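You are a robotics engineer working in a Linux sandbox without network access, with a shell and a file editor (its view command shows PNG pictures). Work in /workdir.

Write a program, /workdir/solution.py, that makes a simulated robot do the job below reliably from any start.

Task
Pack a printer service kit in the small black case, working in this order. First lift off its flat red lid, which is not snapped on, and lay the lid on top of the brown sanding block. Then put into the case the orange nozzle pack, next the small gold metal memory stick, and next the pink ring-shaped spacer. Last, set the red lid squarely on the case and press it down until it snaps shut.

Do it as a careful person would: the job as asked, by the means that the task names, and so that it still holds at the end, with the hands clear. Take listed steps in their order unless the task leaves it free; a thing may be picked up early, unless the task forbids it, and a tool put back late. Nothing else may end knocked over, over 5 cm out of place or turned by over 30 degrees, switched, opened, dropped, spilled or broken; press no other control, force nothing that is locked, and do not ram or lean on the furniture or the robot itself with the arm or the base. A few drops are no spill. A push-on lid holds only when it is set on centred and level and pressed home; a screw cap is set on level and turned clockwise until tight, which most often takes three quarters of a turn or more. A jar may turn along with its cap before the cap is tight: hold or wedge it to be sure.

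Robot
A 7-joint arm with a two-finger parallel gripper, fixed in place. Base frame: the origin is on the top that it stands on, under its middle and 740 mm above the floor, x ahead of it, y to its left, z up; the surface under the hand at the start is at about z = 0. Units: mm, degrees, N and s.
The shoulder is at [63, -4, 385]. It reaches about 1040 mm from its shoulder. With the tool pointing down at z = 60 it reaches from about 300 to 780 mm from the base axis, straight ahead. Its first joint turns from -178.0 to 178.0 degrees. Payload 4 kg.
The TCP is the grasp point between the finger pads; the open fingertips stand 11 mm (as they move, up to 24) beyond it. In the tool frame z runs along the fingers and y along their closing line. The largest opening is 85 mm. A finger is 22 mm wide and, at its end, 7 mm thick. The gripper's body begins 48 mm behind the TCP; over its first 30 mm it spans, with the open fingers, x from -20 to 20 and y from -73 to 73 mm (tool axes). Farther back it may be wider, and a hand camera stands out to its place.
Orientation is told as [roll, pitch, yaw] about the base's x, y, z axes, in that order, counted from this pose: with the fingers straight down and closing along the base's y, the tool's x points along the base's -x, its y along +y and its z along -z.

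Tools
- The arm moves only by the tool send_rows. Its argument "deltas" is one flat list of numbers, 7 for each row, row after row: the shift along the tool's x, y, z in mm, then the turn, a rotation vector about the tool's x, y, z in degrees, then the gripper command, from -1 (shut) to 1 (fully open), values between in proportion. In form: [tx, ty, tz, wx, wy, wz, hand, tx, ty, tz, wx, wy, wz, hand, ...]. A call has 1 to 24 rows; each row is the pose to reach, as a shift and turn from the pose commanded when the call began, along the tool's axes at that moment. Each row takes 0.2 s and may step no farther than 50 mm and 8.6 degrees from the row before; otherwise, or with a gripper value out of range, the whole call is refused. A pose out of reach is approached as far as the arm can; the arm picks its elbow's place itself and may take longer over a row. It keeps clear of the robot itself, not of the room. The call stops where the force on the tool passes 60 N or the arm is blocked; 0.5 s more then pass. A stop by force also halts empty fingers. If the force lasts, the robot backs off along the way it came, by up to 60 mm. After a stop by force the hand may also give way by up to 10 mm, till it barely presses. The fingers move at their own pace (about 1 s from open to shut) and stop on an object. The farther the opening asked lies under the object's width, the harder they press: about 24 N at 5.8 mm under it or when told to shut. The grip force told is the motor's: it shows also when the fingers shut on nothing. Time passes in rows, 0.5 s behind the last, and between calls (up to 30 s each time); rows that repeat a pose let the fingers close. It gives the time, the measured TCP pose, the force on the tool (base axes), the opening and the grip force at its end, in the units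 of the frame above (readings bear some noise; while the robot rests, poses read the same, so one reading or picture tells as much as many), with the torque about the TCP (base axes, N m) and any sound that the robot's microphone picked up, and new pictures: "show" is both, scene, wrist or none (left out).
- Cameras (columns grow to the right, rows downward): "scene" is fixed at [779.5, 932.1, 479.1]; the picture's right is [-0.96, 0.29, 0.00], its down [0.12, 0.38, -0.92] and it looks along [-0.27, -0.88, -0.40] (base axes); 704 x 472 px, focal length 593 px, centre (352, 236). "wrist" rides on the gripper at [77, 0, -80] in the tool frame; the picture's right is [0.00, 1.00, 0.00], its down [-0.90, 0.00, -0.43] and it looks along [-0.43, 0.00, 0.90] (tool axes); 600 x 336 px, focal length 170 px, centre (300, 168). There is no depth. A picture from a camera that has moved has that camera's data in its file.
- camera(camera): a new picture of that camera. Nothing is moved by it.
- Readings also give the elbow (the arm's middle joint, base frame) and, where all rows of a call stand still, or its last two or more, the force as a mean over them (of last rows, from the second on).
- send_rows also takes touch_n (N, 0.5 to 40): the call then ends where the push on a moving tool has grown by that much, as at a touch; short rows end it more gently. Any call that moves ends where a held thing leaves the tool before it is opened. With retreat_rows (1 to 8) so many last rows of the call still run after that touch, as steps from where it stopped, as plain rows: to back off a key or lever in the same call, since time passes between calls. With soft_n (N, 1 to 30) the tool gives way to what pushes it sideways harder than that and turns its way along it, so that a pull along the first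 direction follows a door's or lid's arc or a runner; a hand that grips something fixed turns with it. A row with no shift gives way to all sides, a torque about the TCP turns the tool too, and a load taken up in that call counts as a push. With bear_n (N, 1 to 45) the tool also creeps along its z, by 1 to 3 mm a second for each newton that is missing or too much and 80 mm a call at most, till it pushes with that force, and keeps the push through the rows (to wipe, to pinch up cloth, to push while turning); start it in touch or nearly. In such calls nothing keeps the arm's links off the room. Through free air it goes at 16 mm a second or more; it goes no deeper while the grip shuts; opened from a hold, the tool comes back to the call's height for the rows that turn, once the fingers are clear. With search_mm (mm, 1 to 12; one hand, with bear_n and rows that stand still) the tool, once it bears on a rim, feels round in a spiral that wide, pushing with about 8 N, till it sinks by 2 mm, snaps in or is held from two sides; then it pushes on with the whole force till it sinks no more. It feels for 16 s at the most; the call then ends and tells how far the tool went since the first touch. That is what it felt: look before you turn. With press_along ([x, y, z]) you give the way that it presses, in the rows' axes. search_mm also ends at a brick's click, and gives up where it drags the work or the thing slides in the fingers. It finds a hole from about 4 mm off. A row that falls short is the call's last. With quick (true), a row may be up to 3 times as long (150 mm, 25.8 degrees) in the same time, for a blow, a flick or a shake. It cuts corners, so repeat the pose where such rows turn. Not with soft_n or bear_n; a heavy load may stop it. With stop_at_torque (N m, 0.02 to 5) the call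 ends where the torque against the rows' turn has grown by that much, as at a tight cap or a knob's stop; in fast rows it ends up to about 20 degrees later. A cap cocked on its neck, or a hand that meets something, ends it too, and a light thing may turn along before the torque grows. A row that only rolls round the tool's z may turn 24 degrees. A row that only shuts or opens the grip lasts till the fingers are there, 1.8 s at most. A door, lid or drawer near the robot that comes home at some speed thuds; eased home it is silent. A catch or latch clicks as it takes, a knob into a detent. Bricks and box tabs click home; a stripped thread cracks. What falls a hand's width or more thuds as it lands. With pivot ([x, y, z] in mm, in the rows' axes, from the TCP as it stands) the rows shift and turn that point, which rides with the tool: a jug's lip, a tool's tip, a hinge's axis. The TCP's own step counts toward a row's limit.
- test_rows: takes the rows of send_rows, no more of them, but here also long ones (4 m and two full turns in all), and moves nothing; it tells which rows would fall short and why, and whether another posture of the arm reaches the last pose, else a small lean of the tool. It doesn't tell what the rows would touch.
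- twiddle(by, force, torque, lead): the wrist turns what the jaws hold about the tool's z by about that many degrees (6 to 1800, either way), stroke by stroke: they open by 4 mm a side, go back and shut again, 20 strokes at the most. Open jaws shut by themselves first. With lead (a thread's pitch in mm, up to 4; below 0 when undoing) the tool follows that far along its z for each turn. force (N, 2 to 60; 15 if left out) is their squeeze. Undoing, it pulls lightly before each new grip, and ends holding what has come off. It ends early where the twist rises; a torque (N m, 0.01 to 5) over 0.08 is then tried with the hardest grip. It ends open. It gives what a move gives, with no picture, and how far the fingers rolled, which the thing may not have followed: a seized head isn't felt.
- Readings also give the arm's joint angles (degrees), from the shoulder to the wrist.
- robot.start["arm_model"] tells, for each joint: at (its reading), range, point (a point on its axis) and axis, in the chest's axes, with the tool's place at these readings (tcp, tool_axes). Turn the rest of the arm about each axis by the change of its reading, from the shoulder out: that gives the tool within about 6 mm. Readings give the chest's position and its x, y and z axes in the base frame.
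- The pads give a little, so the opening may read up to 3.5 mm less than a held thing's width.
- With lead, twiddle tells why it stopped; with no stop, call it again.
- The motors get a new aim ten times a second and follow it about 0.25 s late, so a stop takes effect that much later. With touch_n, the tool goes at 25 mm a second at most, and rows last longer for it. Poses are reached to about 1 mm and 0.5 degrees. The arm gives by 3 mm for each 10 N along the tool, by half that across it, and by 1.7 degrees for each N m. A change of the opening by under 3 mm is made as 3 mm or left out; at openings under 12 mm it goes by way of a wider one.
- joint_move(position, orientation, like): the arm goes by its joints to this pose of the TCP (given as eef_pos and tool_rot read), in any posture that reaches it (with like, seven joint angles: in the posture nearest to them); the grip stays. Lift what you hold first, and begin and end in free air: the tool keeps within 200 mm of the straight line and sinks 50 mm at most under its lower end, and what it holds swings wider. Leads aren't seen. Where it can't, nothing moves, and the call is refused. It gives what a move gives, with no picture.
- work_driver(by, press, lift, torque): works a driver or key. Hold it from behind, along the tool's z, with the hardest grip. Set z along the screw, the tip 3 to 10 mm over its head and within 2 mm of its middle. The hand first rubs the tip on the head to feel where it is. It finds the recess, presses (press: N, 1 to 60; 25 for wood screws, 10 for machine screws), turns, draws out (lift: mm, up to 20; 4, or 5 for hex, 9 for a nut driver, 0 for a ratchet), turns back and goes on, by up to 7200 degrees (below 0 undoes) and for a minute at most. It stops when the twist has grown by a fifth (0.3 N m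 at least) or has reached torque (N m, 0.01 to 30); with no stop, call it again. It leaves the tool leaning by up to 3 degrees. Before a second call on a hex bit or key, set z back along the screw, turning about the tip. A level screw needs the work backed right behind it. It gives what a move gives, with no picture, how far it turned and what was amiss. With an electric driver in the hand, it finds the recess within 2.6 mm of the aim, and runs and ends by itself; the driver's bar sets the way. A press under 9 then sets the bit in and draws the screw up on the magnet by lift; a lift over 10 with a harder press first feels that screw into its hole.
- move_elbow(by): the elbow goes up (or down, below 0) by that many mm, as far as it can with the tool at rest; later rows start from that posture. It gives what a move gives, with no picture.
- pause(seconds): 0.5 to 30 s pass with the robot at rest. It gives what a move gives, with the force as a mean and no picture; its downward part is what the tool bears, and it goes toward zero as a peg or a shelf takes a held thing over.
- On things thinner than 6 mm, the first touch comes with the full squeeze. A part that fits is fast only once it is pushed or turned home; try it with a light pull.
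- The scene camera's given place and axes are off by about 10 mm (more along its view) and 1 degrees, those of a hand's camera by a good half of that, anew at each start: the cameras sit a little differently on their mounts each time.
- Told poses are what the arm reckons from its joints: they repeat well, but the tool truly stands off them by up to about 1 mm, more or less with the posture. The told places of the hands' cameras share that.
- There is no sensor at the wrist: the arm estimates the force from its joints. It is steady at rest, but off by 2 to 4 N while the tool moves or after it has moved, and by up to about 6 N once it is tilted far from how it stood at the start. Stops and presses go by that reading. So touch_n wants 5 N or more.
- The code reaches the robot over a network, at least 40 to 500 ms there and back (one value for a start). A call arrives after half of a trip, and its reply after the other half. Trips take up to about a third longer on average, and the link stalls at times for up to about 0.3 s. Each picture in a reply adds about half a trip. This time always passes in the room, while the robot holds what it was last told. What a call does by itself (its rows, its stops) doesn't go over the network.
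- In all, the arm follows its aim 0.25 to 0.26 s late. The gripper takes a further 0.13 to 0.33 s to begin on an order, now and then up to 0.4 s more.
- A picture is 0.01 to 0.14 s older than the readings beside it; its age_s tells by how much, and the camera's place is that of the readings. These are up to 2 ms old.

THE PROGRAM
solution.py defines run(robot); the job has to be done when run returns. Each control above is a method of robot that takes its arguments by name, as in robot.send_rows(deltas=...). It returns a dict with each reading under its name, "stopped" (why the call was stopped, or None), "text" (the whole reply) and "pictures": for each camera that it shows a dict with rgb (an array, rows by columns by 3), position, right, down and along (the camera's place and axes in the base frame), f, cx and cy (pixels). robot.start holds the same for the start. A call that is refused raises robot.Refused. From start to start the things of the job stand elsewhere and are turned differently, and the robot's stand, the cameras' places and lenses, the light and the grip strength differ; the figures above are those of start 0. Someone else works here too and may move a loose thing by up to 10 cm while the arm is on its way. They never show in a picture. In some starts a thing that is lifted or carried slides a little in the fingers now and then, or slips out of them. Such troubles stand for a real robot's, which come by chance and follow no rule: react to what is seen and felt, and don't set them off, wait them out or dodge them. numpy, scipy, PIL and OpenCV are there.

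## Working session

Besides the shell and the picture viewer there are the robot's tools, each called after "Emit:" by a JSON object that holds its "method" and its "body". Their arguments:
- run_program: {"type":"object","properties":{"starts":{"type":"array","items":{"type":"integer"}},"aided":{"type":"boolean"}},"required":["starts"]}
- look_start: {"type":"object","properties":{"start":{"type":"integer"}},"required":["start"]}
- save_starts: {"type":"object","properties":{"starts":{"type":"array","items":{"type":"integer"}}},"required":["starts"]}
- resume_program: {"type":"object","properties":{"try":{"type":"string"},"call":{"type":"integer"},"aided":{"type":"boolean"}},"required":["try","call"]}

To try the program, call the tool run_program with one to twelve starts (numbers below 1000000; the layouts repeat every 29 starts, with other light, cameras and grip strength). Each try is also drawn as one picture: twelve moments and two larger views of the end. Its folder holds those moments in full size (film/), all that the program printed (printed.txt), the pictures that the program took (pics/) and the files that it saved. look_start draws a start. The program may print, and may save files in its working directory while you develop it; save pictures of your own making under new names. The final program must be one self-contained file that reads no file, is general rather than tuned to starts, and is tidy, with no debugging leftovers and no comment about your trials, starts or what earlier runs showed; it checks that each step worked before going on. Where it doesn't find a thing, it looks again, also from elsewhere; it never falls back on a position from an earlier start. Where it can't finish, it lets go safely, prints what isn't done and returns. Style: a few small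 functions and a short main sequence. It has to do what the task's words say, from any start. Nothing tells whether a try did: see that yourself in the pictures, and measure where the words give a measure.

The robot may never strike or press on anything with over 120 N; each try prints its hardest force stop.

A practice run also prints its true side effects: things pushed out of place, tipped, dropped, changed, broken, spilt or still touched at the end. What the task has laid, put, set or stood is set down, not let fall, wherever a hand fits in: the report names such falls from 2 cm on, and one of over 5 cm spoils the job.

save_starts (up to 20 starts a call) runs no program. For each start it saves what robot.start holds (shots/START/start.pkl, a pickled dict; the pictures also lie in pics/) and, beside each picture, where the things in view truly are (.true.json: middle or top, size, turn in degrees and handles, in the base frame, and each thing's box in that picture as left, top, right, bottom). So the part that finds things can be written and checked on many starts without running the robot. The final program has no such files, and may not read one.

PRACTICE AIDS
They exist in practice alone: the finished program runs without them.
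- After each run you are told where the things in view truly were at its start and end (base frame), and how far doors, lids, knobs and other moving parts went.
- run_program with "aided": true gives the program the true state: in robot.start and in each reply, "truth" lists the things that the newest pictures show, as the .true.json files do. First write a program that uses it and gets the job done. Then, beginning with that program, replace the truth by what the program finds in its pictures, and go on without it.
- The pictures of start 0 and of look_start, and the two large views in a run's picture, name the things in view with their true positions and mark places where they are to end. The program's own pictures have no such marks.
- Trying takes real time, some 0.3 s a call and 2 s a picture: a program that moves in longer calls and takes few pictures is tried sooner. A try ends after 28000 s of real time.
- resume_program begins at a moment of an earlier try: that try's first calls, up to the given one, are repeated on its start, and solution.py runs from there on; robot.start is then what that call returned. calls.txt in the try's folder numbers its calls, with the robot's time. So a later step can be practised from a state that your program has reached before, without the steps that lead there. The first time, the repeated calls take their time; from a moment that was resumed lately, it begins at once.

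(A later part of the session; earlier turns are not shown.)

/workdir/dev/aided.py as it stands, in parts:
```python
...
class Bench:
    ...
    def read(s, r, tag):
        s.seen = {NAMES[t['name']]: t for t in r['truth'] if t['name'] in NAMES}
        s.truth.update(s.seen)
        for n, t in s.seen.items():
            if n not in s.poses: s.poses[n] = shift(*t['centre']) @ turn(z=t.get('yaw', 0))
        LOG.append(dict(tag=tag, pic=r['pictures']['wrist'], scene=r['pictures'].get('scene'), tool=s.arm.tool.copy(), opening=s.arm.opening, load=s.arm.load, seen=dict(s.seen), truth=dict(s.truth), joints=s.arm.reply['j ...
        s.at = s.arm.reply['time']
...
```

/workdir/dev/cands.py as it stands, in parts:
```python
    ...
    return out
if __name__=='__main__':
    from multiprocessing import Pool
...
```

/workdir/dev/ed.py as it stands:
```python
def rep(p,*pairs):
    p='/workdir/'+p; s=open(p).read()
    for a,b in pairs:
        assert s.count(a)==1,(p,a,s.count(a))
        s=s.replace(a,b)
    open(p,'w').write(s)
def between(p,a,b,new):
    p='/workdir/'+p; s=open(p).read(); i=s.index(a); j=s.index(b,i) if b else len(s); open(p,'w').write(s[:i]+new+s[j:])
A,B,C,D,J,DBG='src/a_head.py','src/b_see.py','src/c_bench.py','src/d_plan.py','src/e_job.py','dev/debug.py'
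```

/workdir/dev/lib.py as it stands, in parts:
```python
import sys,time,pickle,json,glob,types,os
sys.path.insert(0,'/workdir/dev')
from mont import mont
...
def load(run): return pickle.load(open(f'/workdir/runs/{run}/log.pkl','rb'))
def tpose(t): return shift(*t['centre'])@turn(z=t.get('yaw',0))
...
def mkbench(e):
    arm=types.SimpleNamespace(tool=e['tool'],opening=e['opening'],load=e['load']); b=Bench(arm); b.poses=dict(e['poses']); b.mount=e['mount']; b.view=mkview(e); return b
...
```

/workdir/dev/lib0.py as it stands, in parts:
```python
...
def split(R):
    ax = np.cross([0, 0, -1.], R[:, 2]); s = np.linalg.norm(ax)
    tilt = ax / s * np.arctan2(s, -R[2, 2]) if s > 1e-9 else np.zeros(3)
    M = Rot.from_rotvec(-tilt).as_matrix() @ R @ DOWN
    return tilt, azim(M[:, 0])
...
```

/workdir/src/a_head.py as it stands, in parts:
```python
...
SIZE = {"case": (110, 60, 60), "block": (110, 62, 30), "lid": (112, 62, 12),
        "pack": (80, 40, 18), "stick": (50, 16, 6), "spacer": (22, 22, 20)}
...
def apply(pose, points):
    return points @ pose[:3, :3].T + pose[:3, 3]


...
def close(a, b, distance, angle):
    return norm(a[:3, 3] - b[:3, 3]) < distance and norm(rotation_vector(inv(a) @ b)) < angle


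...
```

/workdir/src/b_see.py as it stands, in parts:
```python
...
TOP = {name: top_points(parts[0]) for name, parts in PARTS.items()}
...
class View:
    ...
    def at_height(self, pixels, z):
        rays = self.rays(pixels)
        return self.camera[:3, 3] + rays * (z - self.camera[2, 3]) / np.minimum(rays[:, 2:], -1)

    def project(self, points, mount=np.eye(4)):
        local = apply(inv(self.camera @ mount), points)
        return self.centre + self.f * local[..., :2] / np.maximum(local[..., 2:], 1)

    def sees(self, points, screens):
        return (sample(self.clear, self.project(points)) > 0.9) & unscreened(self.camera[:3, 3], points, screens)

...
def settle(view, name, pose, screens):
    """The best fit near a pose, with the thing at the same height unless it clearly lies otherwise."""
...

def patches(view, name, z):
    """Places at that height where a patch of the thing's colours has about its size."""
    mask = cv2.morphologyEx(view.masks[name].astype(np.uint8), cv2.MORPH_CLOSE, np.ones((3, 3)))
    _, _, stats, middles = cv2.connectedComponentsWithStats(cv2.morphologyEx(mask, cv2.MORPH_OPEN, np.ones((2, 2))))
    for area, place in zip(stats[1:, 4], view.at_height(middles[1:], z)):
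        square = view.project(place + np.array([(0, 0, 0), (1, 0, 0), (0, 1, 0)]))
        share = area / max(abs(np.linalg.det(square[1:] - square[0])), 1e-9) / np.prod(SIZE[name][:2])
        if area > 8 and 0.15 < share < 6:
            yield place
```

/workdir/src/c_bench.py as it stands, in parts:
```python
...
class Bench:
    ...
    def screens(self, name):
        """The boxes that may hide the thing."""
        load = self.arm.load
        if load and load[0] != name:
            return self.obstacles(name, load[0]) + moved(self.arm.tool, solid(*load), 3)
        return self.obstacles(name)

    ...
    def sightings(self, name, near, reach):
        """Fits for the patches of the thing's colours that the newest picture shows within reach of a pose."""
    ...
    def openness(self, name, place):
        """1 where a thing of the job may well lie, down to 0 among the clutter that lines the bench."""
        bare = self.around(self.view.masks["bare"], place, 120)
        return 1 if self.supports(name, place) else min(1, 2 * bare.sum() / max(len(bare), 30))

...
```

```bash
cd /workdir && cp -r src old/src_037 && python3 - <<'E'
import sys; sys.path.insert(0,'dev')
from ed import *
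between(B,'def patches',None,'''def patches(view, name, z):
    """Places at that height where a patch of the thing's colours has about its size, also with its thin parts cut off."""
    mask, places = cv2.morphologyEx(view.masks[name].astype(np.uint8), cv2.MORPH_CLOSE, np.ones((3, 3))), []
    for thin in (2, 5, 7):
        _, _, stats, middles = cv2.connectedComponentsWithStats(cv2.morphologyEx(mask, cv2.MORPH_OPEN, np.ones((thin, thin))))
        for area, place in zip(stats[1:, 4], view.at_height(middles[1:], z)):
            square = view.project(place + np.array([(0, 0, 0), (1, 0, 0), (0, 1, 0)]))
            share = area / max(abs(np.linalg.det(square[1:] - square[0])), 1e-9) / np.prod(SIZE[name][:2])
            if area > 8 and 0.15 < share < 6 and all(norm(place - other) > 0.2 * SIZE[name][0] for other in places):
                places.append(place)
    return places
''')
E
cat > dev/mkset.py <<'E'
"""true and false candidates in the logged pictures -> /tmp/set/RUN.pkl"""
import sys; sys.path.insert(0,'/workdir/dev')
from lib import *
import multiprocessing, re
os.makedirs('/tmp/set',exist_ok=True)
def work(run):
    L=load(run); out=[]
    if not L or 'poses' not in L[0]: return
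    n=next((k for k,e in enumerate(L) if e['load']),len(L))
    poses=dict(L[n-1]['poses']); mount=L[n-1]['mount']
    for name,t in L[n-1]['truth'].items():
        if name not in poses and 'yaw' in t: poses[name]=tpose(t)
    if len(poses)<6: return
    ev=open(f'/workdir/runs/{run}/events.txt').read()
    hover={}
    for name in ('pack','stick','spacer'):
        k=next((k for k,e in enumerate(L) if e['load'] and e['load'][0]==name),None)
        if k and name in L[k-1]['poses'] and close(L[k-1]['poses'][name],poses[name],4,400) and not L[k-1]['load']: hover[k-1]=name
    rng=np.random.default_rng(0); far=set(rng.choice(np.arange(n),min(n,3),replace=False))
    for k,e in enumerate(L):
        if k>=n and k not in hover: continue
        e=dict(e,mount=mount,poses=poses if k<n else e['poses']); b=mkbench(e); v=b.view; items=[]
        for name in ('lid','block','pack','stick','spacer') if k<n else [hover[k]]:
            p=poses[name]; d=norm((v.camera-p)[:3,3]); px=v.project(p[None,:3,3])[0]
            vis=v.sees(apply(p,TOP[name]),b.screens(name)).mean()
            if vis>0.9 and d<480 and (d<330 or k in far):
                f=settle(v,name,p,b.screens(name))
                if norm((f.pose-p)[:3,3])<6: items.append(dict(name=name,pose=f.pose,true=True,d=d,screens=b.screens(name),open=b.openness(name,p[:,3]),off=norm(px-(300,168))))
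            if k in far:
                known=b.poses; b.poses={o:known[o] for o in ('case','lid','block','pack','stick','spacer')[:('case','lid','block','pack','stick','spacer').index(name)] if name!='lid'}
                fits=list(b.sightings(name,v.camera,480))
                for f in fits:
                    if norm((f.pose-p)[:2,3])>SIZE[name][0]*0.6 and f.score>0.1:
                        items.append(dict(name=name,pose=f.pose,true=False,d=norm((v.camera-f.pose)[:3,3]),screens=b.screens(name),open=b.openness(name,f.pose[:,3])))
                if vis>0.9 and d<480: items.append(dict(name=name,proposed=max([f.score for f in fits if norm((f.pose-p)[:2,3])<8],default=0),d=d))
                b.poses=known
        if items: out.append((k,{x:e[x] for x in ('pic','mount','tool','opening')},items))
    pickle.dump(out,open(f'/tmp/set/{run}.pkl','wb'))
if __name__=='__main__':
    runs={}
    for f in sorted(glob.glob('/workdir/runs/0[2-9]*/log.pkl')):
        r=f.split('/')[-2]
        if not r.startswith('035'): runs[r[4:]]=r
    todo=[r for r in runs.values() if not os.path.exists(f'/tmp/set/{r}.pkl')]
    print(len(runs),len(todo))
    with multiprocessing.Pool(2) as P: P.map(work,todo,1)
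E
time OMP_NUM_THREADS=1 timeout 560 python3 dev/mkset.py; ls /tmp/set | wc -l; du -sh /tmp/set
```

```text
97 97
97
1.4G	/tmp/set
real	7m53.691s
user	15m7.671s
sys	0m19.031s
```

```bash
cd /workdir; ls; cat build.sh; wc -l src/*; cat src/b_see.py
```

```text
__pycache__
build.sh
dev
old
pics
runs
shots
solution.py
src
start0
#!/bin/sh
cd /workdir; cat src/a_head.py src/b_see.py src/c_bench.py src/d_plan.py src/e_job.py > solution.py
[ "$1" = final ] || cat dev/debug.py >> solution.py
[ "$1" = drop ] && cat dev/inject.py >> solution.py
python3 -m py_compile solution.py && wc -l solution.py
  297 src/a_head.py
  229 src/b_see.py
  214 src/c_bench.py
  165 src/d_plan.py
  235 src/e_job.py
 1140 total


# ---------------------------------------------------------------- seeing

def rounded(size, corner, edge):
    """Points that span a box with rounded corners and edges."""
    angles = np.radians(np.arange(7.5, 360, 15))
    ring = np.c_[np.cos(angles), np.sin(angles)]
    core = np.sign(ring) * (np.array(size[:2]) / 2 - corner)
    return np.vstack([np.c_[core + (corner - edge + edge * np.cos(a)) * ring,
                            np.full(len(ring), side * (size[2] / 2 - edge + edge * np.sin(a)))]
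                      for side in (-1, 1) for a in np.radians([0, 30, 60, 90])])


def top_points(points):
    """Points spread over the top face of a shape."""
    low, high = points.min(0), points.max(0)
    return np.array([(low + high) / 2 + (high - low) * (share * np.cos(a), share * np.sin(a), 0.5)
                     for share in (0.28, 0.4) for a in np.radians(range(0, 360, 24))])


def disc(radius, x, z):
    return rounded((2 * radius, 2 * radius, 0), radius, 0) + (x, 0, z)


# Each thing as the convex parts whose outlines show, the coloured body first. Holes count twice.
PARTS = {"case": [rounded(SIZE["case"], 4, 2)],
         "block": [rounded(SIZE["block"], 4, 4)],
         "lid": [rounded(SIZE["lid"], 3.5, 3.5)],
         "pack": [rounded(SIZE["pack"], 1, 0.8)],
         "stick": [np.minimum(rounded((50, 16, 0), 8, 0) + (0, 0, 3), 13), rounded((12, 12, 0), 0.5, 0) + (19, 0, 2),
                   disc(3.6, -17, 3), disc(3.6, -17, 3)],
         "spacer": [rounded(SIZE["spacer"], 11, 1), disc(3.2, 0, 10), disc(3.2, 0, 10)]}
TOP = {name: top_points(parts[0]) for name, parts in PARTS.items()}
STICK_ON_EDGE = [np.minimum(rounded((50, 16, 5), 8, 0.5), 13), rounded((12, 12, 4.5), 0.5, 0.5) + (19, 0, 0)]


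def parts_of(name, pose):
    return STICK_ON_EDGE if name == "stick" and upended(pose) else PARTS[name]


def unscreened(eye, points, boxes):
    """Which of the points can be seen from eye past the boxes."""
    seen = np.ones(len(points), bool)
    for pose, size in boxes:
        start = apply(inv(pose), eye)
        reach = (np.outer((-0.5, 0.5), size)[:, None] - start) / (apply(inv(pose), points) - start + 1e-9)
        seen &= np.maximum(reach.min(0).max(1), 0) > np.minimum(reach.max(0).min(1), 0.98)
    return seen


def sample(image, pixels):
    grid = pixels.reshape(-1, pixels.shape[-2], 2).astype(np.float32)
    return cv2.remap(image, grid, None, cv2.INTER_LINEAR).reshape(pixels.shape[:-1] + image.shape[2:])


def edge_map(rgb):
    """Squared colour gradient with its angle doubled, so that both polarities count alike."""
    channels = cv2.GaussianBlur(rgb, (0, 0), 0.7) @ np.float32([[0.6, 0.7, -1.5], [0.6, 0, 3], [0.6, -0.7, -1.5]])
    gradient = (cv2.Scharr(channels, -1, 1, 0) + 1j * cv2.Scharr(channels, -1, 0, 1)) / 32
    squared = (gradient ** 2).sum(2) / (cv2.GaussianBlur(rgb, (0, 0), 8).mean(2) + 40) ** 2
    return np.dstack([squared.real, squared.imag]).astype(np.float32)


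def colour_masks(rgb, smooth):
    """Where each thing's colours show. They are taken relative to the table's, which undoes the colour cast."""
    log = np.log(cv2.GaussianBlur(rgb, (0, 0), 0.8) + 8)
    tint = np.array([log[..., 0] - log[..., 1], log[..., 2] - log[..., 1], log.max(2)])
    tan = smooth & (abs(tint[0] - 0.22) < 0.17) & (abs(tint[1] + 0.18) < 0.18) & (tint[2] > 4.3)
    red, blue, light = tint - np.reshape(np.median(tint[:, tan], 1) if tan.any() else (0.16, -0.16, 5.1), (3, 1, 1))
    glare = (light > 0.12) & (abs(red + 0.15) < 0.1) & (red + blue < 0.03)
    orange = (red > 0.15) & (blue < 0.1 - 0.6 * red) & (light > -1)
    green = (abs(red + 0.17) < 0.1) & (blue < -0.15)
    return {"lid": (red > 0.35) & (blue < 0.12) & (blue > 0.1 - 0.45 * red),
            "case": light < -1.1,
            "block": (abs(red - 0.12) < 0.08) & (abs(blue + 0.27) < 0.11) & ~smooth,
            "pack": orange | green | glare,
            "stick": (abs(red + 0.07) < 0.13) & (abs(red + blue + 0.17) < 0.11) & (light > -0.9) | glare,
            "spacer": (red > 0.2) & (blue > 0.12),
            "bare": smooth & (abs(red + blue) < 0.1) & (abs(red) < 0.15) & (light > -1.3)}


class View:
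    """A picture with its camera's pose; the parts that show the hand are blanked out."""

    def __init__(self, picture, mount, hand):
        axes = np.array([picture["right"], picture["down"], picture["along"]]).T
        self.camera = shift(*picture["position"]) @ turn(*Rotation.from_matrix(axes).as_rotvec(degrees=True)) @ mount
        self.f, self.centre = picture["f"], np.array([picture["cx"], picture["cy"]]) - 0.5
        rgb = picture["rgb"].astype(np.float32)
        grid = np.dstack(np.meshgrid(np.arange(0.5, rgb.shape[1], 2), np.arange(0.5, rgb.shape[0], 2)))
        far = self.camera[:3, 3] + 10 * self.rays(grid.reshape(-1, 2))
        clear = unscreened(self.camera[:3, 3], far, hand).reshape(grid.shape[:2]).astype(np.float32)
        self.clear = cv2.erode(cv2.resize(clear, rgb.shape[1::-1]), np.ones((5, 5)), borderValue=0)
        self.edges = edge_map(rgb) * self.clear[..., None]
        smooth = cv2.blur(norm(self.edges, axis=2), (5, 5)) < FAINT ** 2
        self.masks = {name: mask * self.clear for name, mask in colour_masks(rgb, smooth).items()}

    def rays(self, pixels):
        return np.c_[pixels - self.centre, np.full(len(pixels), self.f)] @ self.camera[:3, :3].T

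    def at_height(self, pixels, z):
        rays = self.rays(pixels)
        return self.camera[:3, 3] + rays * (z - self.camera[2, 3]) / np.minimum(rays[:, 2:], -1)

    def project(self, points, mount=np.eye(4)):
        local = apply(inv(self.camera @ mount), points)
        return self.centre + self.f * local[..., :2] / np.maximum(local[..., 2:], 1)

    def sees(self, points, screens):
        return (sample(self.clear, self.project(points)) > 0.9) & unscreened(self.camera[:3, 3], points, screens)

    def outline(self, parts, pose, count):
        """Points that lie on the outlines of the parts, and the outward normals there in the picture."""
        loops = [points[cv2.convexHull(self.project(apply(pose, points)).astype(np.float32), returnPoints=False)[:, 0]]
                 for points in parts]
        starts, ends = np.vstack(loops), np.vstack([np.roll(loop, -1, 0) for loop in loops])
        sides = self.project(apply(pose, ends)) - self.project(apply(pose, starts))
        lengths = norm(sides, axis=1)
        marks = (np.arange(count) + 0.5) / count * lengths.sum()
        k = np.searchsorted(lengths.cumsum(), marks)
        back = ((lengths.cumsum()[k] - marks) / lengths[k])[:, None]
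        return ends[k] * (1 - back) + starts[k] * back, sides[k, ::-1] * (1, -1) / lengths[k, None]

    def contrast(self, pixels, normals):
        """Strength of the edges that run across the normals."""
        edges, (x, y) = sample(self.edges, pixels), normals.T
        return np.sqrt(np.maximum(edges[..., 0] * (x * x - y * y) + edges[..., 1] * 2 * x * y, 0))

    def match(self, name, pose, reach, screens=()):
        """Visible outline points and normals, where along these the nearest clear edge is, and how clear."""
        points, normals = self.outline(parts_of(name, pose), pose, SAMPLES)
        pixels = self.project(apply(pose, points))
        steps = np.arange(-reach - 1, reach + 1.1, 0.5)
        profile = self.contrast(pixels + steps[:, None, None] * normals, normals)
        peaks = (profile * (profile >= np.maximum(np.roll(profile, 1, 0), np.roll(profile, -1, 0))))[2:-2]
        k, i = (peaks * np.exp(-(steps[2:-2, None] / reach) ** 2)).argmax(0), np.arange(SAMPLES)
        left, top, right = profile[k, i], profile[k + 2, i], profile[k + 4, i]
        offsets = steps[k + 2] + np.clip((right - left) / np.maximum(4 * top - 2 * left - 2 * right, 1e-6), -0.5, 0.5)
        clear = peaks[k, i] ** 2 / (peaks[k, i] ** 2 + FAINT ** 2)
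        seen = self.sees(apply(pose, points), screens)
        return points[seen], normals[seen], ((pixels * normals).sum(1) + offsets)[seen], clear[seen]

    def misfit(self, matches, pose, mount=np.eye(4)):
        points, normals, edges, clear = matches
        return clear * ((self.project(apply(pose, points), mount) * normals).sum(1) - edges)


def scan(view, name, pose, frame, span, angles):
    """The best of a grid of poses: the thing slid in the frame's xy plane and turned about its z."""
    grid = np.linspace(-span, span, 15)
    slides = np.array(list(product(grid, grid))) @ frame[:3, :2].T
    best = -np.inf, pose
    for angle in angles:
        turned = frame @ turn(z=angle) @ inv(frame) @ pose
        points, normals = view.outline(parts_of(name, pose), turned, 32)
        rim, top = (view.project(apply(turned, p) + slides[:, None]) for p in (points, TOP[name]))
        contrast = view.contrast(rim, normals)
        on_rim = contrast / (contrast + 2 * FAINT) - sample(view.masks[name], rim + 3 * normals) / 2
        on_top = sample(view.masks[name], top)
        score = (on_rim - sample(view.clear, rim) / 2).mean(1) + (on_top - sample(view.clear, top) / 2).mean(1) / 2
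        if score.max() > best[0]:
            best = score.max(), shift(*slides[score.argmax()]) @ turned
    return best[1]


@dataclass
class Fit:
    pose: np.ndarray
    score: float        # from 0 to about 1


def judge(view, name, pose, screens):
    """A good fit has edges all round its outline, and the thing's colours inside it but not outside."""
    matches = points, _, _, clear = view.match(name, pose, 1.5, screens)
    top = apply(pose, TOP[name])
    inside = sample(view.masks[name], view.project(top))[view.sees(top, screens)]
    if len(points) < SAMPLES / 4 or not len(inside):
        return Fit(pose, 0)
    support = clear / (1 + (view.misfit(matches, pose) / np.maximum(clear, 1e-6)) ** 4)
    weakest = np.convolve(np.r_[support, support], np.ones(9) / 9, "valid").min()
    rim, normals = view.outline(parts_of(name, pose)[:1], pose, SAMPLES)
    rim = view.project(apply(pose, rim))
    outside = sample(view.masks[name], rim + 3 * normals)
    colour = 1.35 * inside.mean() if name == "block" else min(1, inside.mean() / 0.4)    # its edges are faint
    if name == "stick" and upended(pose):       # any pale stripe looks like that, so it has to stand on bare table
        ring = rim + 16 * normals
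        bare = sample(view.masks["bare"], ring)[view.sees(view.at_height(ring, 0), moved(np.eye(4), screens, 10))]
        colour *= min(1, 1.15 * bare.sum() / max(len(bare), SAMPLES / 2)) ** 2 * (lowest(pose, SIZE[name]) < FLOOR)
    return Fit(pose, (0.7 * support.mean() + 0.3 * weakest) * min(1, 2 * len(points) / SAMPLES)
               * colour * np.sqrt(1 - outside.mean()))


def refine(view, name, pose, frame, play, screens=()):
    """Fit the outline to the nearest edges; play is how far the pose may give, in the frame's axes."""
    def posed(numbers):
        return frame @ nudge(numbers * play) @ inv(frame) @ pose

    numbers = np.zeros(6)
    for reach in (4, 2.5, 1.5):
        matches = view.match(name, posed(numbers), reach, screens)
        numbers = least_squares(lambda x: np.r_[view.misfit(matches, posed(x)), x], numbers,
                                loss="soft_l1", f_scale=0.4, ftol=1e-3).x
    return judge(view, name, posed(numbers), screens)


def settle(view, name, pose, screens):
    """The best fit near a pose, with the thing at the same height unless it clearly lies otherwise."""
    frame = shift(*pose[:3, 3])
    pose = scan(view, name, pose, frame, 2 + SIZE[name][0] / 16, range(-8, 9, 2))
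    flat = refine(view, name, pose, frame, FLAT, screens)
    if name in ("lid", "pack") and 0.2 < flat.score < CERTAIN:
        free = refine(view, name, refine(view, name, flat.pose, frame, FREE, screens).pose, frame, FREE, screens)
        if free.score > CERTAIN > flat.score + 0.1 and close(free.pose, flat.pose, 25, 60):
            return Fit(flat.pose, free.score) if close(free.pose, flat.pose, 8, 6) else free
    return flat


def patches(view, name, z):
    """Places at that height where a patch of the thing's colours has about its size, also with its thin parts cut off."""
    mask, places = cv2.morphologyEx(view.masks[name].astype(np.uint8), cv2.MORPH_CLOSE, np.ones((3, 3))), []
    for thin in (2, 5, 7):
        _, _, stats, middles = cv2.connectedComponentsWithStats(cv2.morphologyEx(mask, cv2.MORPH_OPEN, np.ones((thin, thin))))
        for area, place in zip(stats[1:, 4], view.at_height(middles[1:], z)):
            square = view.project(place + np.array([(0, 0, 0), (1, 0, 0), (0, 1, 0)]))
            share = area / max(abs(np.linalg.det(square[1:] - square[0])), 1e-9) / np.prod(SIZE[name][:2])
            if area > 8 and 0.15 < share < 6 and all(norm(place - other) > 0.2 * SIZE[name][0] for other in places):
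                places.append(place)
    return places
```

```bash
cd /workdir; cat src/c_bench.py; cat dev/lib.py; cat dev/mkset.py; cat dev/ed.py
```

```text
# ---------------------------------------------------------------- keeping track of the things

class Bench:
    """Looks for the things and remembers where they were last seen."""

    def __init__(self, arm):
        self.arm = arm
        self.start = turn(z=min(0, LEFTMOST - bearing(arm.tool[:, 3]))) @ arm.tool
        self.mount = np.eye(4)                  # how the hand camera stands off its told place
        self.poses = {}
        self.tried = []                         # grips that were used before
        self.bumps = 0                          # how often the fingers have met something since the last good grip
        self.taken = set()                      # things that the hand has been at

    def look(self):
        hand = moved(self.arm.tool, hand_boxes(self.arm.opening)[:7], 1)
        self.view = View(self.arm.robot.camera(camera="wrist")["pictures"]["wrist"], self.mount, hand)

    def middle(self):
        """A place on the open part of the bench: among the known things, or else where the hand began."""
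        return np.mean(list(self.poses.values()) or [self.start], 0)[:2, 3]

    def obstacles(self, *left_out):
        return [part for name, pose in self.poses.items() if name not in left_out for part in solid(name, pose)]

    def screens(self, name):
        """The boxes that may hide the thing."""
        load = self.arm.load
        if load and load[0] != name:
            return self.obstacles(name, load[0]) + moved(self.arm.tool, solid(*load), 3)
        return self.obstacles(name)

    def supports(self, name, place=None):
        """The known things that this one could lie on, at that place or anywhere."""
        known = [other for other in list(SIZE)[:list(SIZE).index(name)] if other in self.poses]
        return [other for other in known if place is None
                or (np.abs(apply(inv(self.poses[other]), place[:3])) < np.array(SIZE[other]) / 2)[:2].all()]

    def under(self, name):
        return self.supports(name, self.poses[name][:, 3])

    def beside(self, name, pose):
        """The boxes that stand higher than the thing's underside when it lies so; from outside the case is solid."""
        parts = self.obstacles(name)
        if "case" not in self.supports(name, pose[:, 3]):
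            parts.append((self.poses["case"], SIZE["case"]))
        return [part for part in parts if highest(*part) > lowest(pose, SIZE[name]) + 3]

    def floors(self, name, place=None):
        """The heights that the thing could lie at."""
        if "case" not in self.poses and name == "lid":
            return {RIM + 1}
        supports = self.supports(name, place)
        heights = {round(highest(self.poses[other], SIZE[other])) for other in supports if other != "case"}
        if "case" in supports:
            heights |= set(IN_OR_ON_CASE.get(name, ()))
        return heights | ({0} if place is None or not supports else set())

    def sightings(self, name, near, reach):
        """Fits for the patches of the thing's colours that the newest picture shows within reach of a pose."""
        stances = STANCES.get(name, []) if name in self.taken else []
        for z, stance in product(self.floors(name), [(0, 0, 0), *stances]):
            pose = resting(name, turn(*stance), z)
            for place in patches(self.view, name, min(highest(pose, SIZE[name]), z + 55)):
                if z in self.floors(name, place) and norm(place[:2] - near[:2, 3]) < reach:
                    found = scan(self.view, name, shift(*place[:2]) @ pose, shift(*place), 0.35 * SIZE[name][0],
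                                 range(0, 360, 10))
                    yield settle(self.view, name, found, self.screens(name))

    def around(self, image, place, reach):
        """What an image that fits the newest picture shows for the visible points of the table round a place."""
        points = np.array([(*place[:2] + offset, 0) for offset in product(np.linspace(-reach, reach, 13), repeat=2)])
        return sample(image, self.view.project(points))[self.view.sees(points, self.obstacles())]

    def openness(self, name, place):
        """1 where a thing of the job may well lie, down to 0 among the clutter that lines the bench."""
        bare = self.around(self.view.masks["bare"], place, 120)
        return 1 if self.supports(name, place) else min(1, 2 * bare.sum() / max(len(bare), 30))

    def look_from(self, swing, reach, roll, lean):
        self.arm.travel(turn(z=bearing(self.middle()) + swing) @ shift(reach, 0, 250) @ pointing_down(roll, lean))
        self.look()

    def free_spots(self):
        """The barest places on the table, near and far, each with a cost for what lies round it."""
        self.look_from(*LOOKOUTS[0])
        areas = np.float32(cv2.connectedComponents(self.view.masks["bare"].astype(np.uint8))[1])
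        counts = np.bincount(self.around(areas, self.middle(), 150).astype(int), minlength=2)
        table = np.float32(areas == 1 + counts[1:].argmax())        # the floor beyond its edge is bare too
        for reach in range(460, 701, 60):
            spots = [turn(z=bearing(self.middle()) + swing) @ shift(reach) for swing in range(-36, 37, 3)]
            costs = [sum((169 - self.around(table, spot[:, 3], size).sum()) * weight
                         for size, weight in ((50, 1), (80, 0.3), (130, 0.04))) for spot in spots]
            yield spots[np.argmin(costs)], min(costs)

    def best_fit(self, name, near):
        """The thing in the newest picture, at that pose or not far from it."""
        fit = settle(self.view, name, near, self.screens(name))
        if fit.score > CERTAIN:
            return fit
        return max([fit, *self.sightings(name, near, 170)], key=lambda other: other.score + 0.1 * (other is fit))

    def remember(self, name, pose):
        """Note a new pose, and take along what lies on the thing."""
        if name in self.poses and name in ("case", "block"):
            pose = pose @ turn(z=0 if pose[:, 0] @ self.poses[name][:, 0] > 0 else 180)
            for other in [other for other in self.poses if name in self.under(other)]:
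                self.poses[other] = pose @ inv(self.poses[name]) @ self.poses[other]
        if name == "pack" and "case" in self.supports(name, pose[:, 3]) and highest(pose, SIZE[name]) < 40:
            pose = lying_flat(name, pose, FLOOR)        # its sides are too dark in there for a fit to tell the tilt
        self.poses[name] = pose

    def spot(self, name):
        """True if the newest picture shows the thing, at or near its last place."""
        fit = self.best_fit(name, self.poses[name])
        if fit.score > SURE:
            self.remember(name, fit.pose)
        return fit.score > SURE

    def viewpoint(self, place, distance, roll=0):
        """A tool pose that points at the place from the open part of the bench, and past the load."""
        tilt = turn(*tilt_to(place - (*self.middle(), 700)))
        poses = [shift(*place) @ tilt @ pointing_down(bearing(place) + roll * share, lean)
                 @ shift(y=100 * bool(self.arm.load), z=-distance) for lean in (0, 15, -15, 30) for share in (1, 0)]
        return next((pose for pose in poses if strain(self.arm.above(pose)) < np.inf), None)

    def confirm(self, name, pose, roll):
        """Go and see from nearer and nearer whether the thing is there."""
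        for distance, needed in ((230, LIKELY), (120, SURE)):
            viewpoint = self.viewpoint(pose[:3, 3], distance, roll)
            if viewpoint is None:
                return False
            self.arm.travel(viewpoint)
            self.look()
            fit = self.best_fit(name, pose)
            if fit.score < needed or fit.score * self.openness(name, fit.pose[:, 3]) < LIKELY:
                return False
            pose = fit.pose
        self.remember(name, pose)
        return True

    def find(self, name):
        """Search the bench from more and more sides, following the best leads; True if the thing was found."""
        leads, doubted = [Fit(self.poses[name], CERTAIN)] if name in self.poses else [], []
        if name in self.taken:
            leads.append(Fit(resting(name, self.poses["case"], FLOOR), SURE))

        def doubts(lead):
            return sum(norm((place - lead.pose)[:2, 3]) < 60 for place in doubted)

        for number, lookout in enumerate([None] + LOOKOUTS):
            if lookout:
                self.look_from(*lookout)
            else:
                self.look()
            leads += [Fit(fit.pose, fit.score * self.openness(name, fit.pose[:, 3]))
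                      for fit in self.sightings(name, self.view.camera, 480)]
            for _ in range(2):
                lead = max(leads, key=lambda lead: lead.score - 0.2 * doubts(lead), default=None)
                if lead and lead.score - 0.2 * doubts(lead) > (SURE if number < 4 else LIKELY):
                    if self.confirm(name, lead.pose, roll=(0, 80, -80)[doubts(lead) % 3]):
                        return True
                    doubted.append(lead.pose)
        return False

    def locate(self, name):
        """Bring the thing's pose up to date; False if it wasn't where the newest picture was expected to show it."""
        last = self.poses.get(name)
        if last is not None and self.spot(name) and norm((self.poses[name] - last)[:3, 3]) < 20:
            return True
        if not self.find(name):
            raise GiveUp(f"the {name} can't be found")
        return last is not None and norm((self.poses[name] - last)[:3, 3]) < 20

    def check_load(self):
        """See whether the held thing has slid or turned between the fingers."""
        (name, held), tool = self.arm.load, self.arm.tool
        pads = tool @ shift(z=fingertip(self.arm.opening) - 6) @ turn(x=90)
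        fit = refine(self.view, name, tool @ held, pads, HELD)
        if fit.score < CERTAIN and name in ("lid", "pack"):
            slid = refine(self.view, name, scan(self.view, name, tool @ held, pads, 10, range(-40, 41, 4)), pads, HELD)
            fit = slid if slid.score > fit.score + 0.1 else fit
        if fit.score > SURE:
            self.arm.load = name, inv(tool) @ fit.pose

    def calibrate(self):
        """Work out how the hand camera really sits, from the lid as seen from several sides."""
        self.locate("lid")
        place, shots = self.poses["lid"][:3, 3], []
        for roll, lean, distance in ((0, 25, 190), (100, 0, 130), (-100, 0, 130), (0, -10, 150), (0, 0, 70)):
            tool = shift(*place) @ pointing_down(bearing(place) + roll, lean) @ shift(z=-distance)
            if strain(tool) < np.inf:
                self.arm.travel(tool)
                self.look()
                lid = self.best_fit("lid", self.poses["lid"]).pose
                lid = lid @ turn(z=0 if lid[:, 0] @ self.poses["lid"][:, 0] > 0 else 180)
                lid = refine(self.view, "lid", lid, shift(*place), FREE).pose
                shots.append((self.view, self.view.match("lid", lid, 1.5)))
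        if not shots:
            raise GiveUp("the lid is out of reach")
        lid, play = shift(*place[:2], RIM + 7) @ turn(z=bearing(lid[:, 0])), np.r_[8, 8, 8, 1, 1, 1, FLAT]

        def misfits(numbers):
            mount, change = nudge((numbers * play)[:6]), nudge((numbers * play)[6:])
            return np.concatenate([view.misfit(matches, lid @ change, mount) for view, matches in shots] + [numbers])

        result = least_squares(misfits, np.zeros(12), loss="soft_l1", f_scale=0.4)
        if np.percentile(np.abs(result.fun), 90) > 1.5:
            raise Retry("the views of the lid don't agree")
        self.mount = self.mount @ nudge((result.x * play)[:6])
        self.poses["lid"] = lid @ nudge((result.x * play)[6:])
        self.poses["case"] = resting("case", self.poses["lid"], 0)
import sys,time,pickle,json,glob,types,os
sys.path.insert(0,'/workdir/dev')
from mont import mont
exec(''.join(open(f'/workdir/src/{f}.py').read() for f in('a_head','b_see','c_bench','d_plan','e_job')))
cv2.setNumThreads(1)
NAMES={'fuse case lid':'lid','fuse case':'case','sanding block':'block','nozzle pack':'pack','metal memory stick':'stick','pink printed spacer':'spacer'}
def load(run): return pickle.load(open(f'/workdir/runs/{run}/log.pkl','rb'))
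def tpose(t): return shift(*t['centre'])@turn(z=t.get('yaw',0))
def mkview(e,mount=None):
    return View(e['pic'],e['mount'] if mount is None else mount,moved(e['tool'],hand_boxes(e['opening'])[:7],1))
def mkbench(e):
    arm=types.SimpleNamespace(tool=e['tool'],opening=e['opening'],load=e['load']); b=Bench(arm); b.poses=dict(e['poses']); b.mount=e['mount']; b.view=mkview(e); return b
def overlay(pic,v,name,pose,scr=(),S=300,text='',pad=10,marks=True):
    px=v.project(apply(pose,np.vstack(PARTS[name]))); c=(px.min(0)+px.max(0))/2; r=max(np.ptp(px,axis=0))/2+pad; k=S/2/r
    A=np.array([[k,0,S/2-c[0]*k],[0,k,S/2-c[1]*k]])
    im=cv2.warpAffine(pic['rgb'][...,::-1].copy(),A,(S,S),flags=cv2.INTER_CUBIC)
    if marks:
        p,n,d,w=v.match(name,pose,2,scr); q=v.project(apply(pose,p))
        for a,m,dd in zip(q,n,d):
            b=a+m*(dd-a@m)
            cv2.circle(im,tuple(((a-c)*k+S/2).astype(int)),1,(0,255,0),-1); cv2.circle(im,tuple(((b-c)*k+S/2).astype(int)),1,(255,0,255),-1)
    cv2.putText(im,text,(3,14),0,.42,(0,255,255),1)
    return im
"""true and false candidates in the logged pictures -> /tmp/set/RUN.pkl"""
import sys; sys.path.insert(0,'/workdir/dev')
from lib import *
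import multiprocessing, re
os.makedirs('/tmp/set',exist_ok=True)
def work(run):
    L=load(run); out=[]
    if not L or 'poses' not in L[0]: return
    n=next((k for k,e in enumerate(L) if e['load']),len(L))
    poses=dict(L[n-1]['poses']); mount=L[n-1]['mount']
    for name,t in L[n-1]['truth'].items():
        if name not in poses and 'yaw' in t: poses[name]=tpose(t)
    if len(poses)<6: return
    ev=open(f'/workdir/runs/{run}/events.txt').read()
    hover={}
    for name in ('pack','stick','spacer'):
        k=next((k for k,e in enumerate(L) if e['load'] and e['load'][0]==name),None)
        if k and name in L[k-1]['poses'] and close(L[k-1]['poses'][name],poses[name],4,400) and not L[k-1]['load']: hover[k-1]=name
    rng=np.random.default_rng(0); far=set(rng.choice(np.arange(n),min(n,3),replace=False))
    for k,e in enumerate(L):
        if k>=n and k not in hover: continue
        e=dict(e,mount=mount,poses=poses if k<n else e['poses']); b=mkbench(e); v=b.view; items=[]
        for name in ('lid','block','pack','stick','spacer') if k<n else [hover[k]]:
            p=poses[name]; d=norm((v.camera-p)[:3,3]); px=v.project(p[None,:3,3])[0]
            vis=v.sees(apply(p,TOP[name]),b.screens(name)).mean()
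            if vis>0.9 and d<480 and (d<330 or k in far):
                f=settle(v,name,p,b.screens(name))
                if norm((f.pose-p)[:3,3])<6: items.append(dict(name=name,pose=f.pose,true=True,d=d,screens=b.screens(name),open=b.openness(name,p[:,3]),off=norm(px-(300,168))))
            if k in far:
                known=b.poses; b.poses={o:known[o] for o in ('case','lid','block','pack','stick','spacer')[:('case','lid','block','pack','stick','spacer').index(name)] if name!='lid'}
                fits=list(b.sightings(name,v.camera,480))
                for f in fits:
                    if norm((f.pose-p)[:2,3])>SIZE[name][0]*0.6 and f.score>0.1:
                        items.append(dict(name=name,pose=f.pose,true=False,d=norm((v.camera-f.pose)[:3,3]),screens=b.screens(name),open=b.openness(name,f.pose[:,3])))
                if vis>0.9 and d<480: items.append(dict(name=name,proposed=max([f.score for f in fits if norm((f.pose-p)[:2,3])<8],default=0),d=d))
                b.poses=known
        if items: out.append((k,{x:e[x] for x in ('pic','mount','tool','opening')},items))
    pickle.dump(out,open(f'/tmp/set/{run}.pkl','wb'))
if __name__=='__main__':
    runs={}
    for f in sorted(glob.glob('/workdir/runs/0[2-9]*/log.pkl')):
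        r=f.split('/')[-2]
        if not r.startswith('035'): runs[r[4:]]=r
    todo=[r for r in runs.values() if not os.path.exists(f'/tmp/set/{r}.pkl')]
    print(len(runs),len(todo))
    with multiprocessing.Pool(2) as P: P.map(work,todo,1)
def rep(p,*pairs):
    p='/workdir/'+p; s=open(p).read()
    for a,b in pairs:
        assert s.count(a)==1,(p,a,s.count(a))
        s=s.replace(a,b)
    open(p,'w').write(s)
def between(p,a,b,new):
    p='/workdir/'+p; s=open(p).read(); i=s.index(a); j=s.index(b,i) if b else len(s); open(p,'w').write(s[:i]+new+s[j:])
A,B,C,D,J,DBG='src/a_head.py','src/b_see.py','src/c_bench.py','src/d_plan.py','src/e_job.py','dev/debug.py'
```

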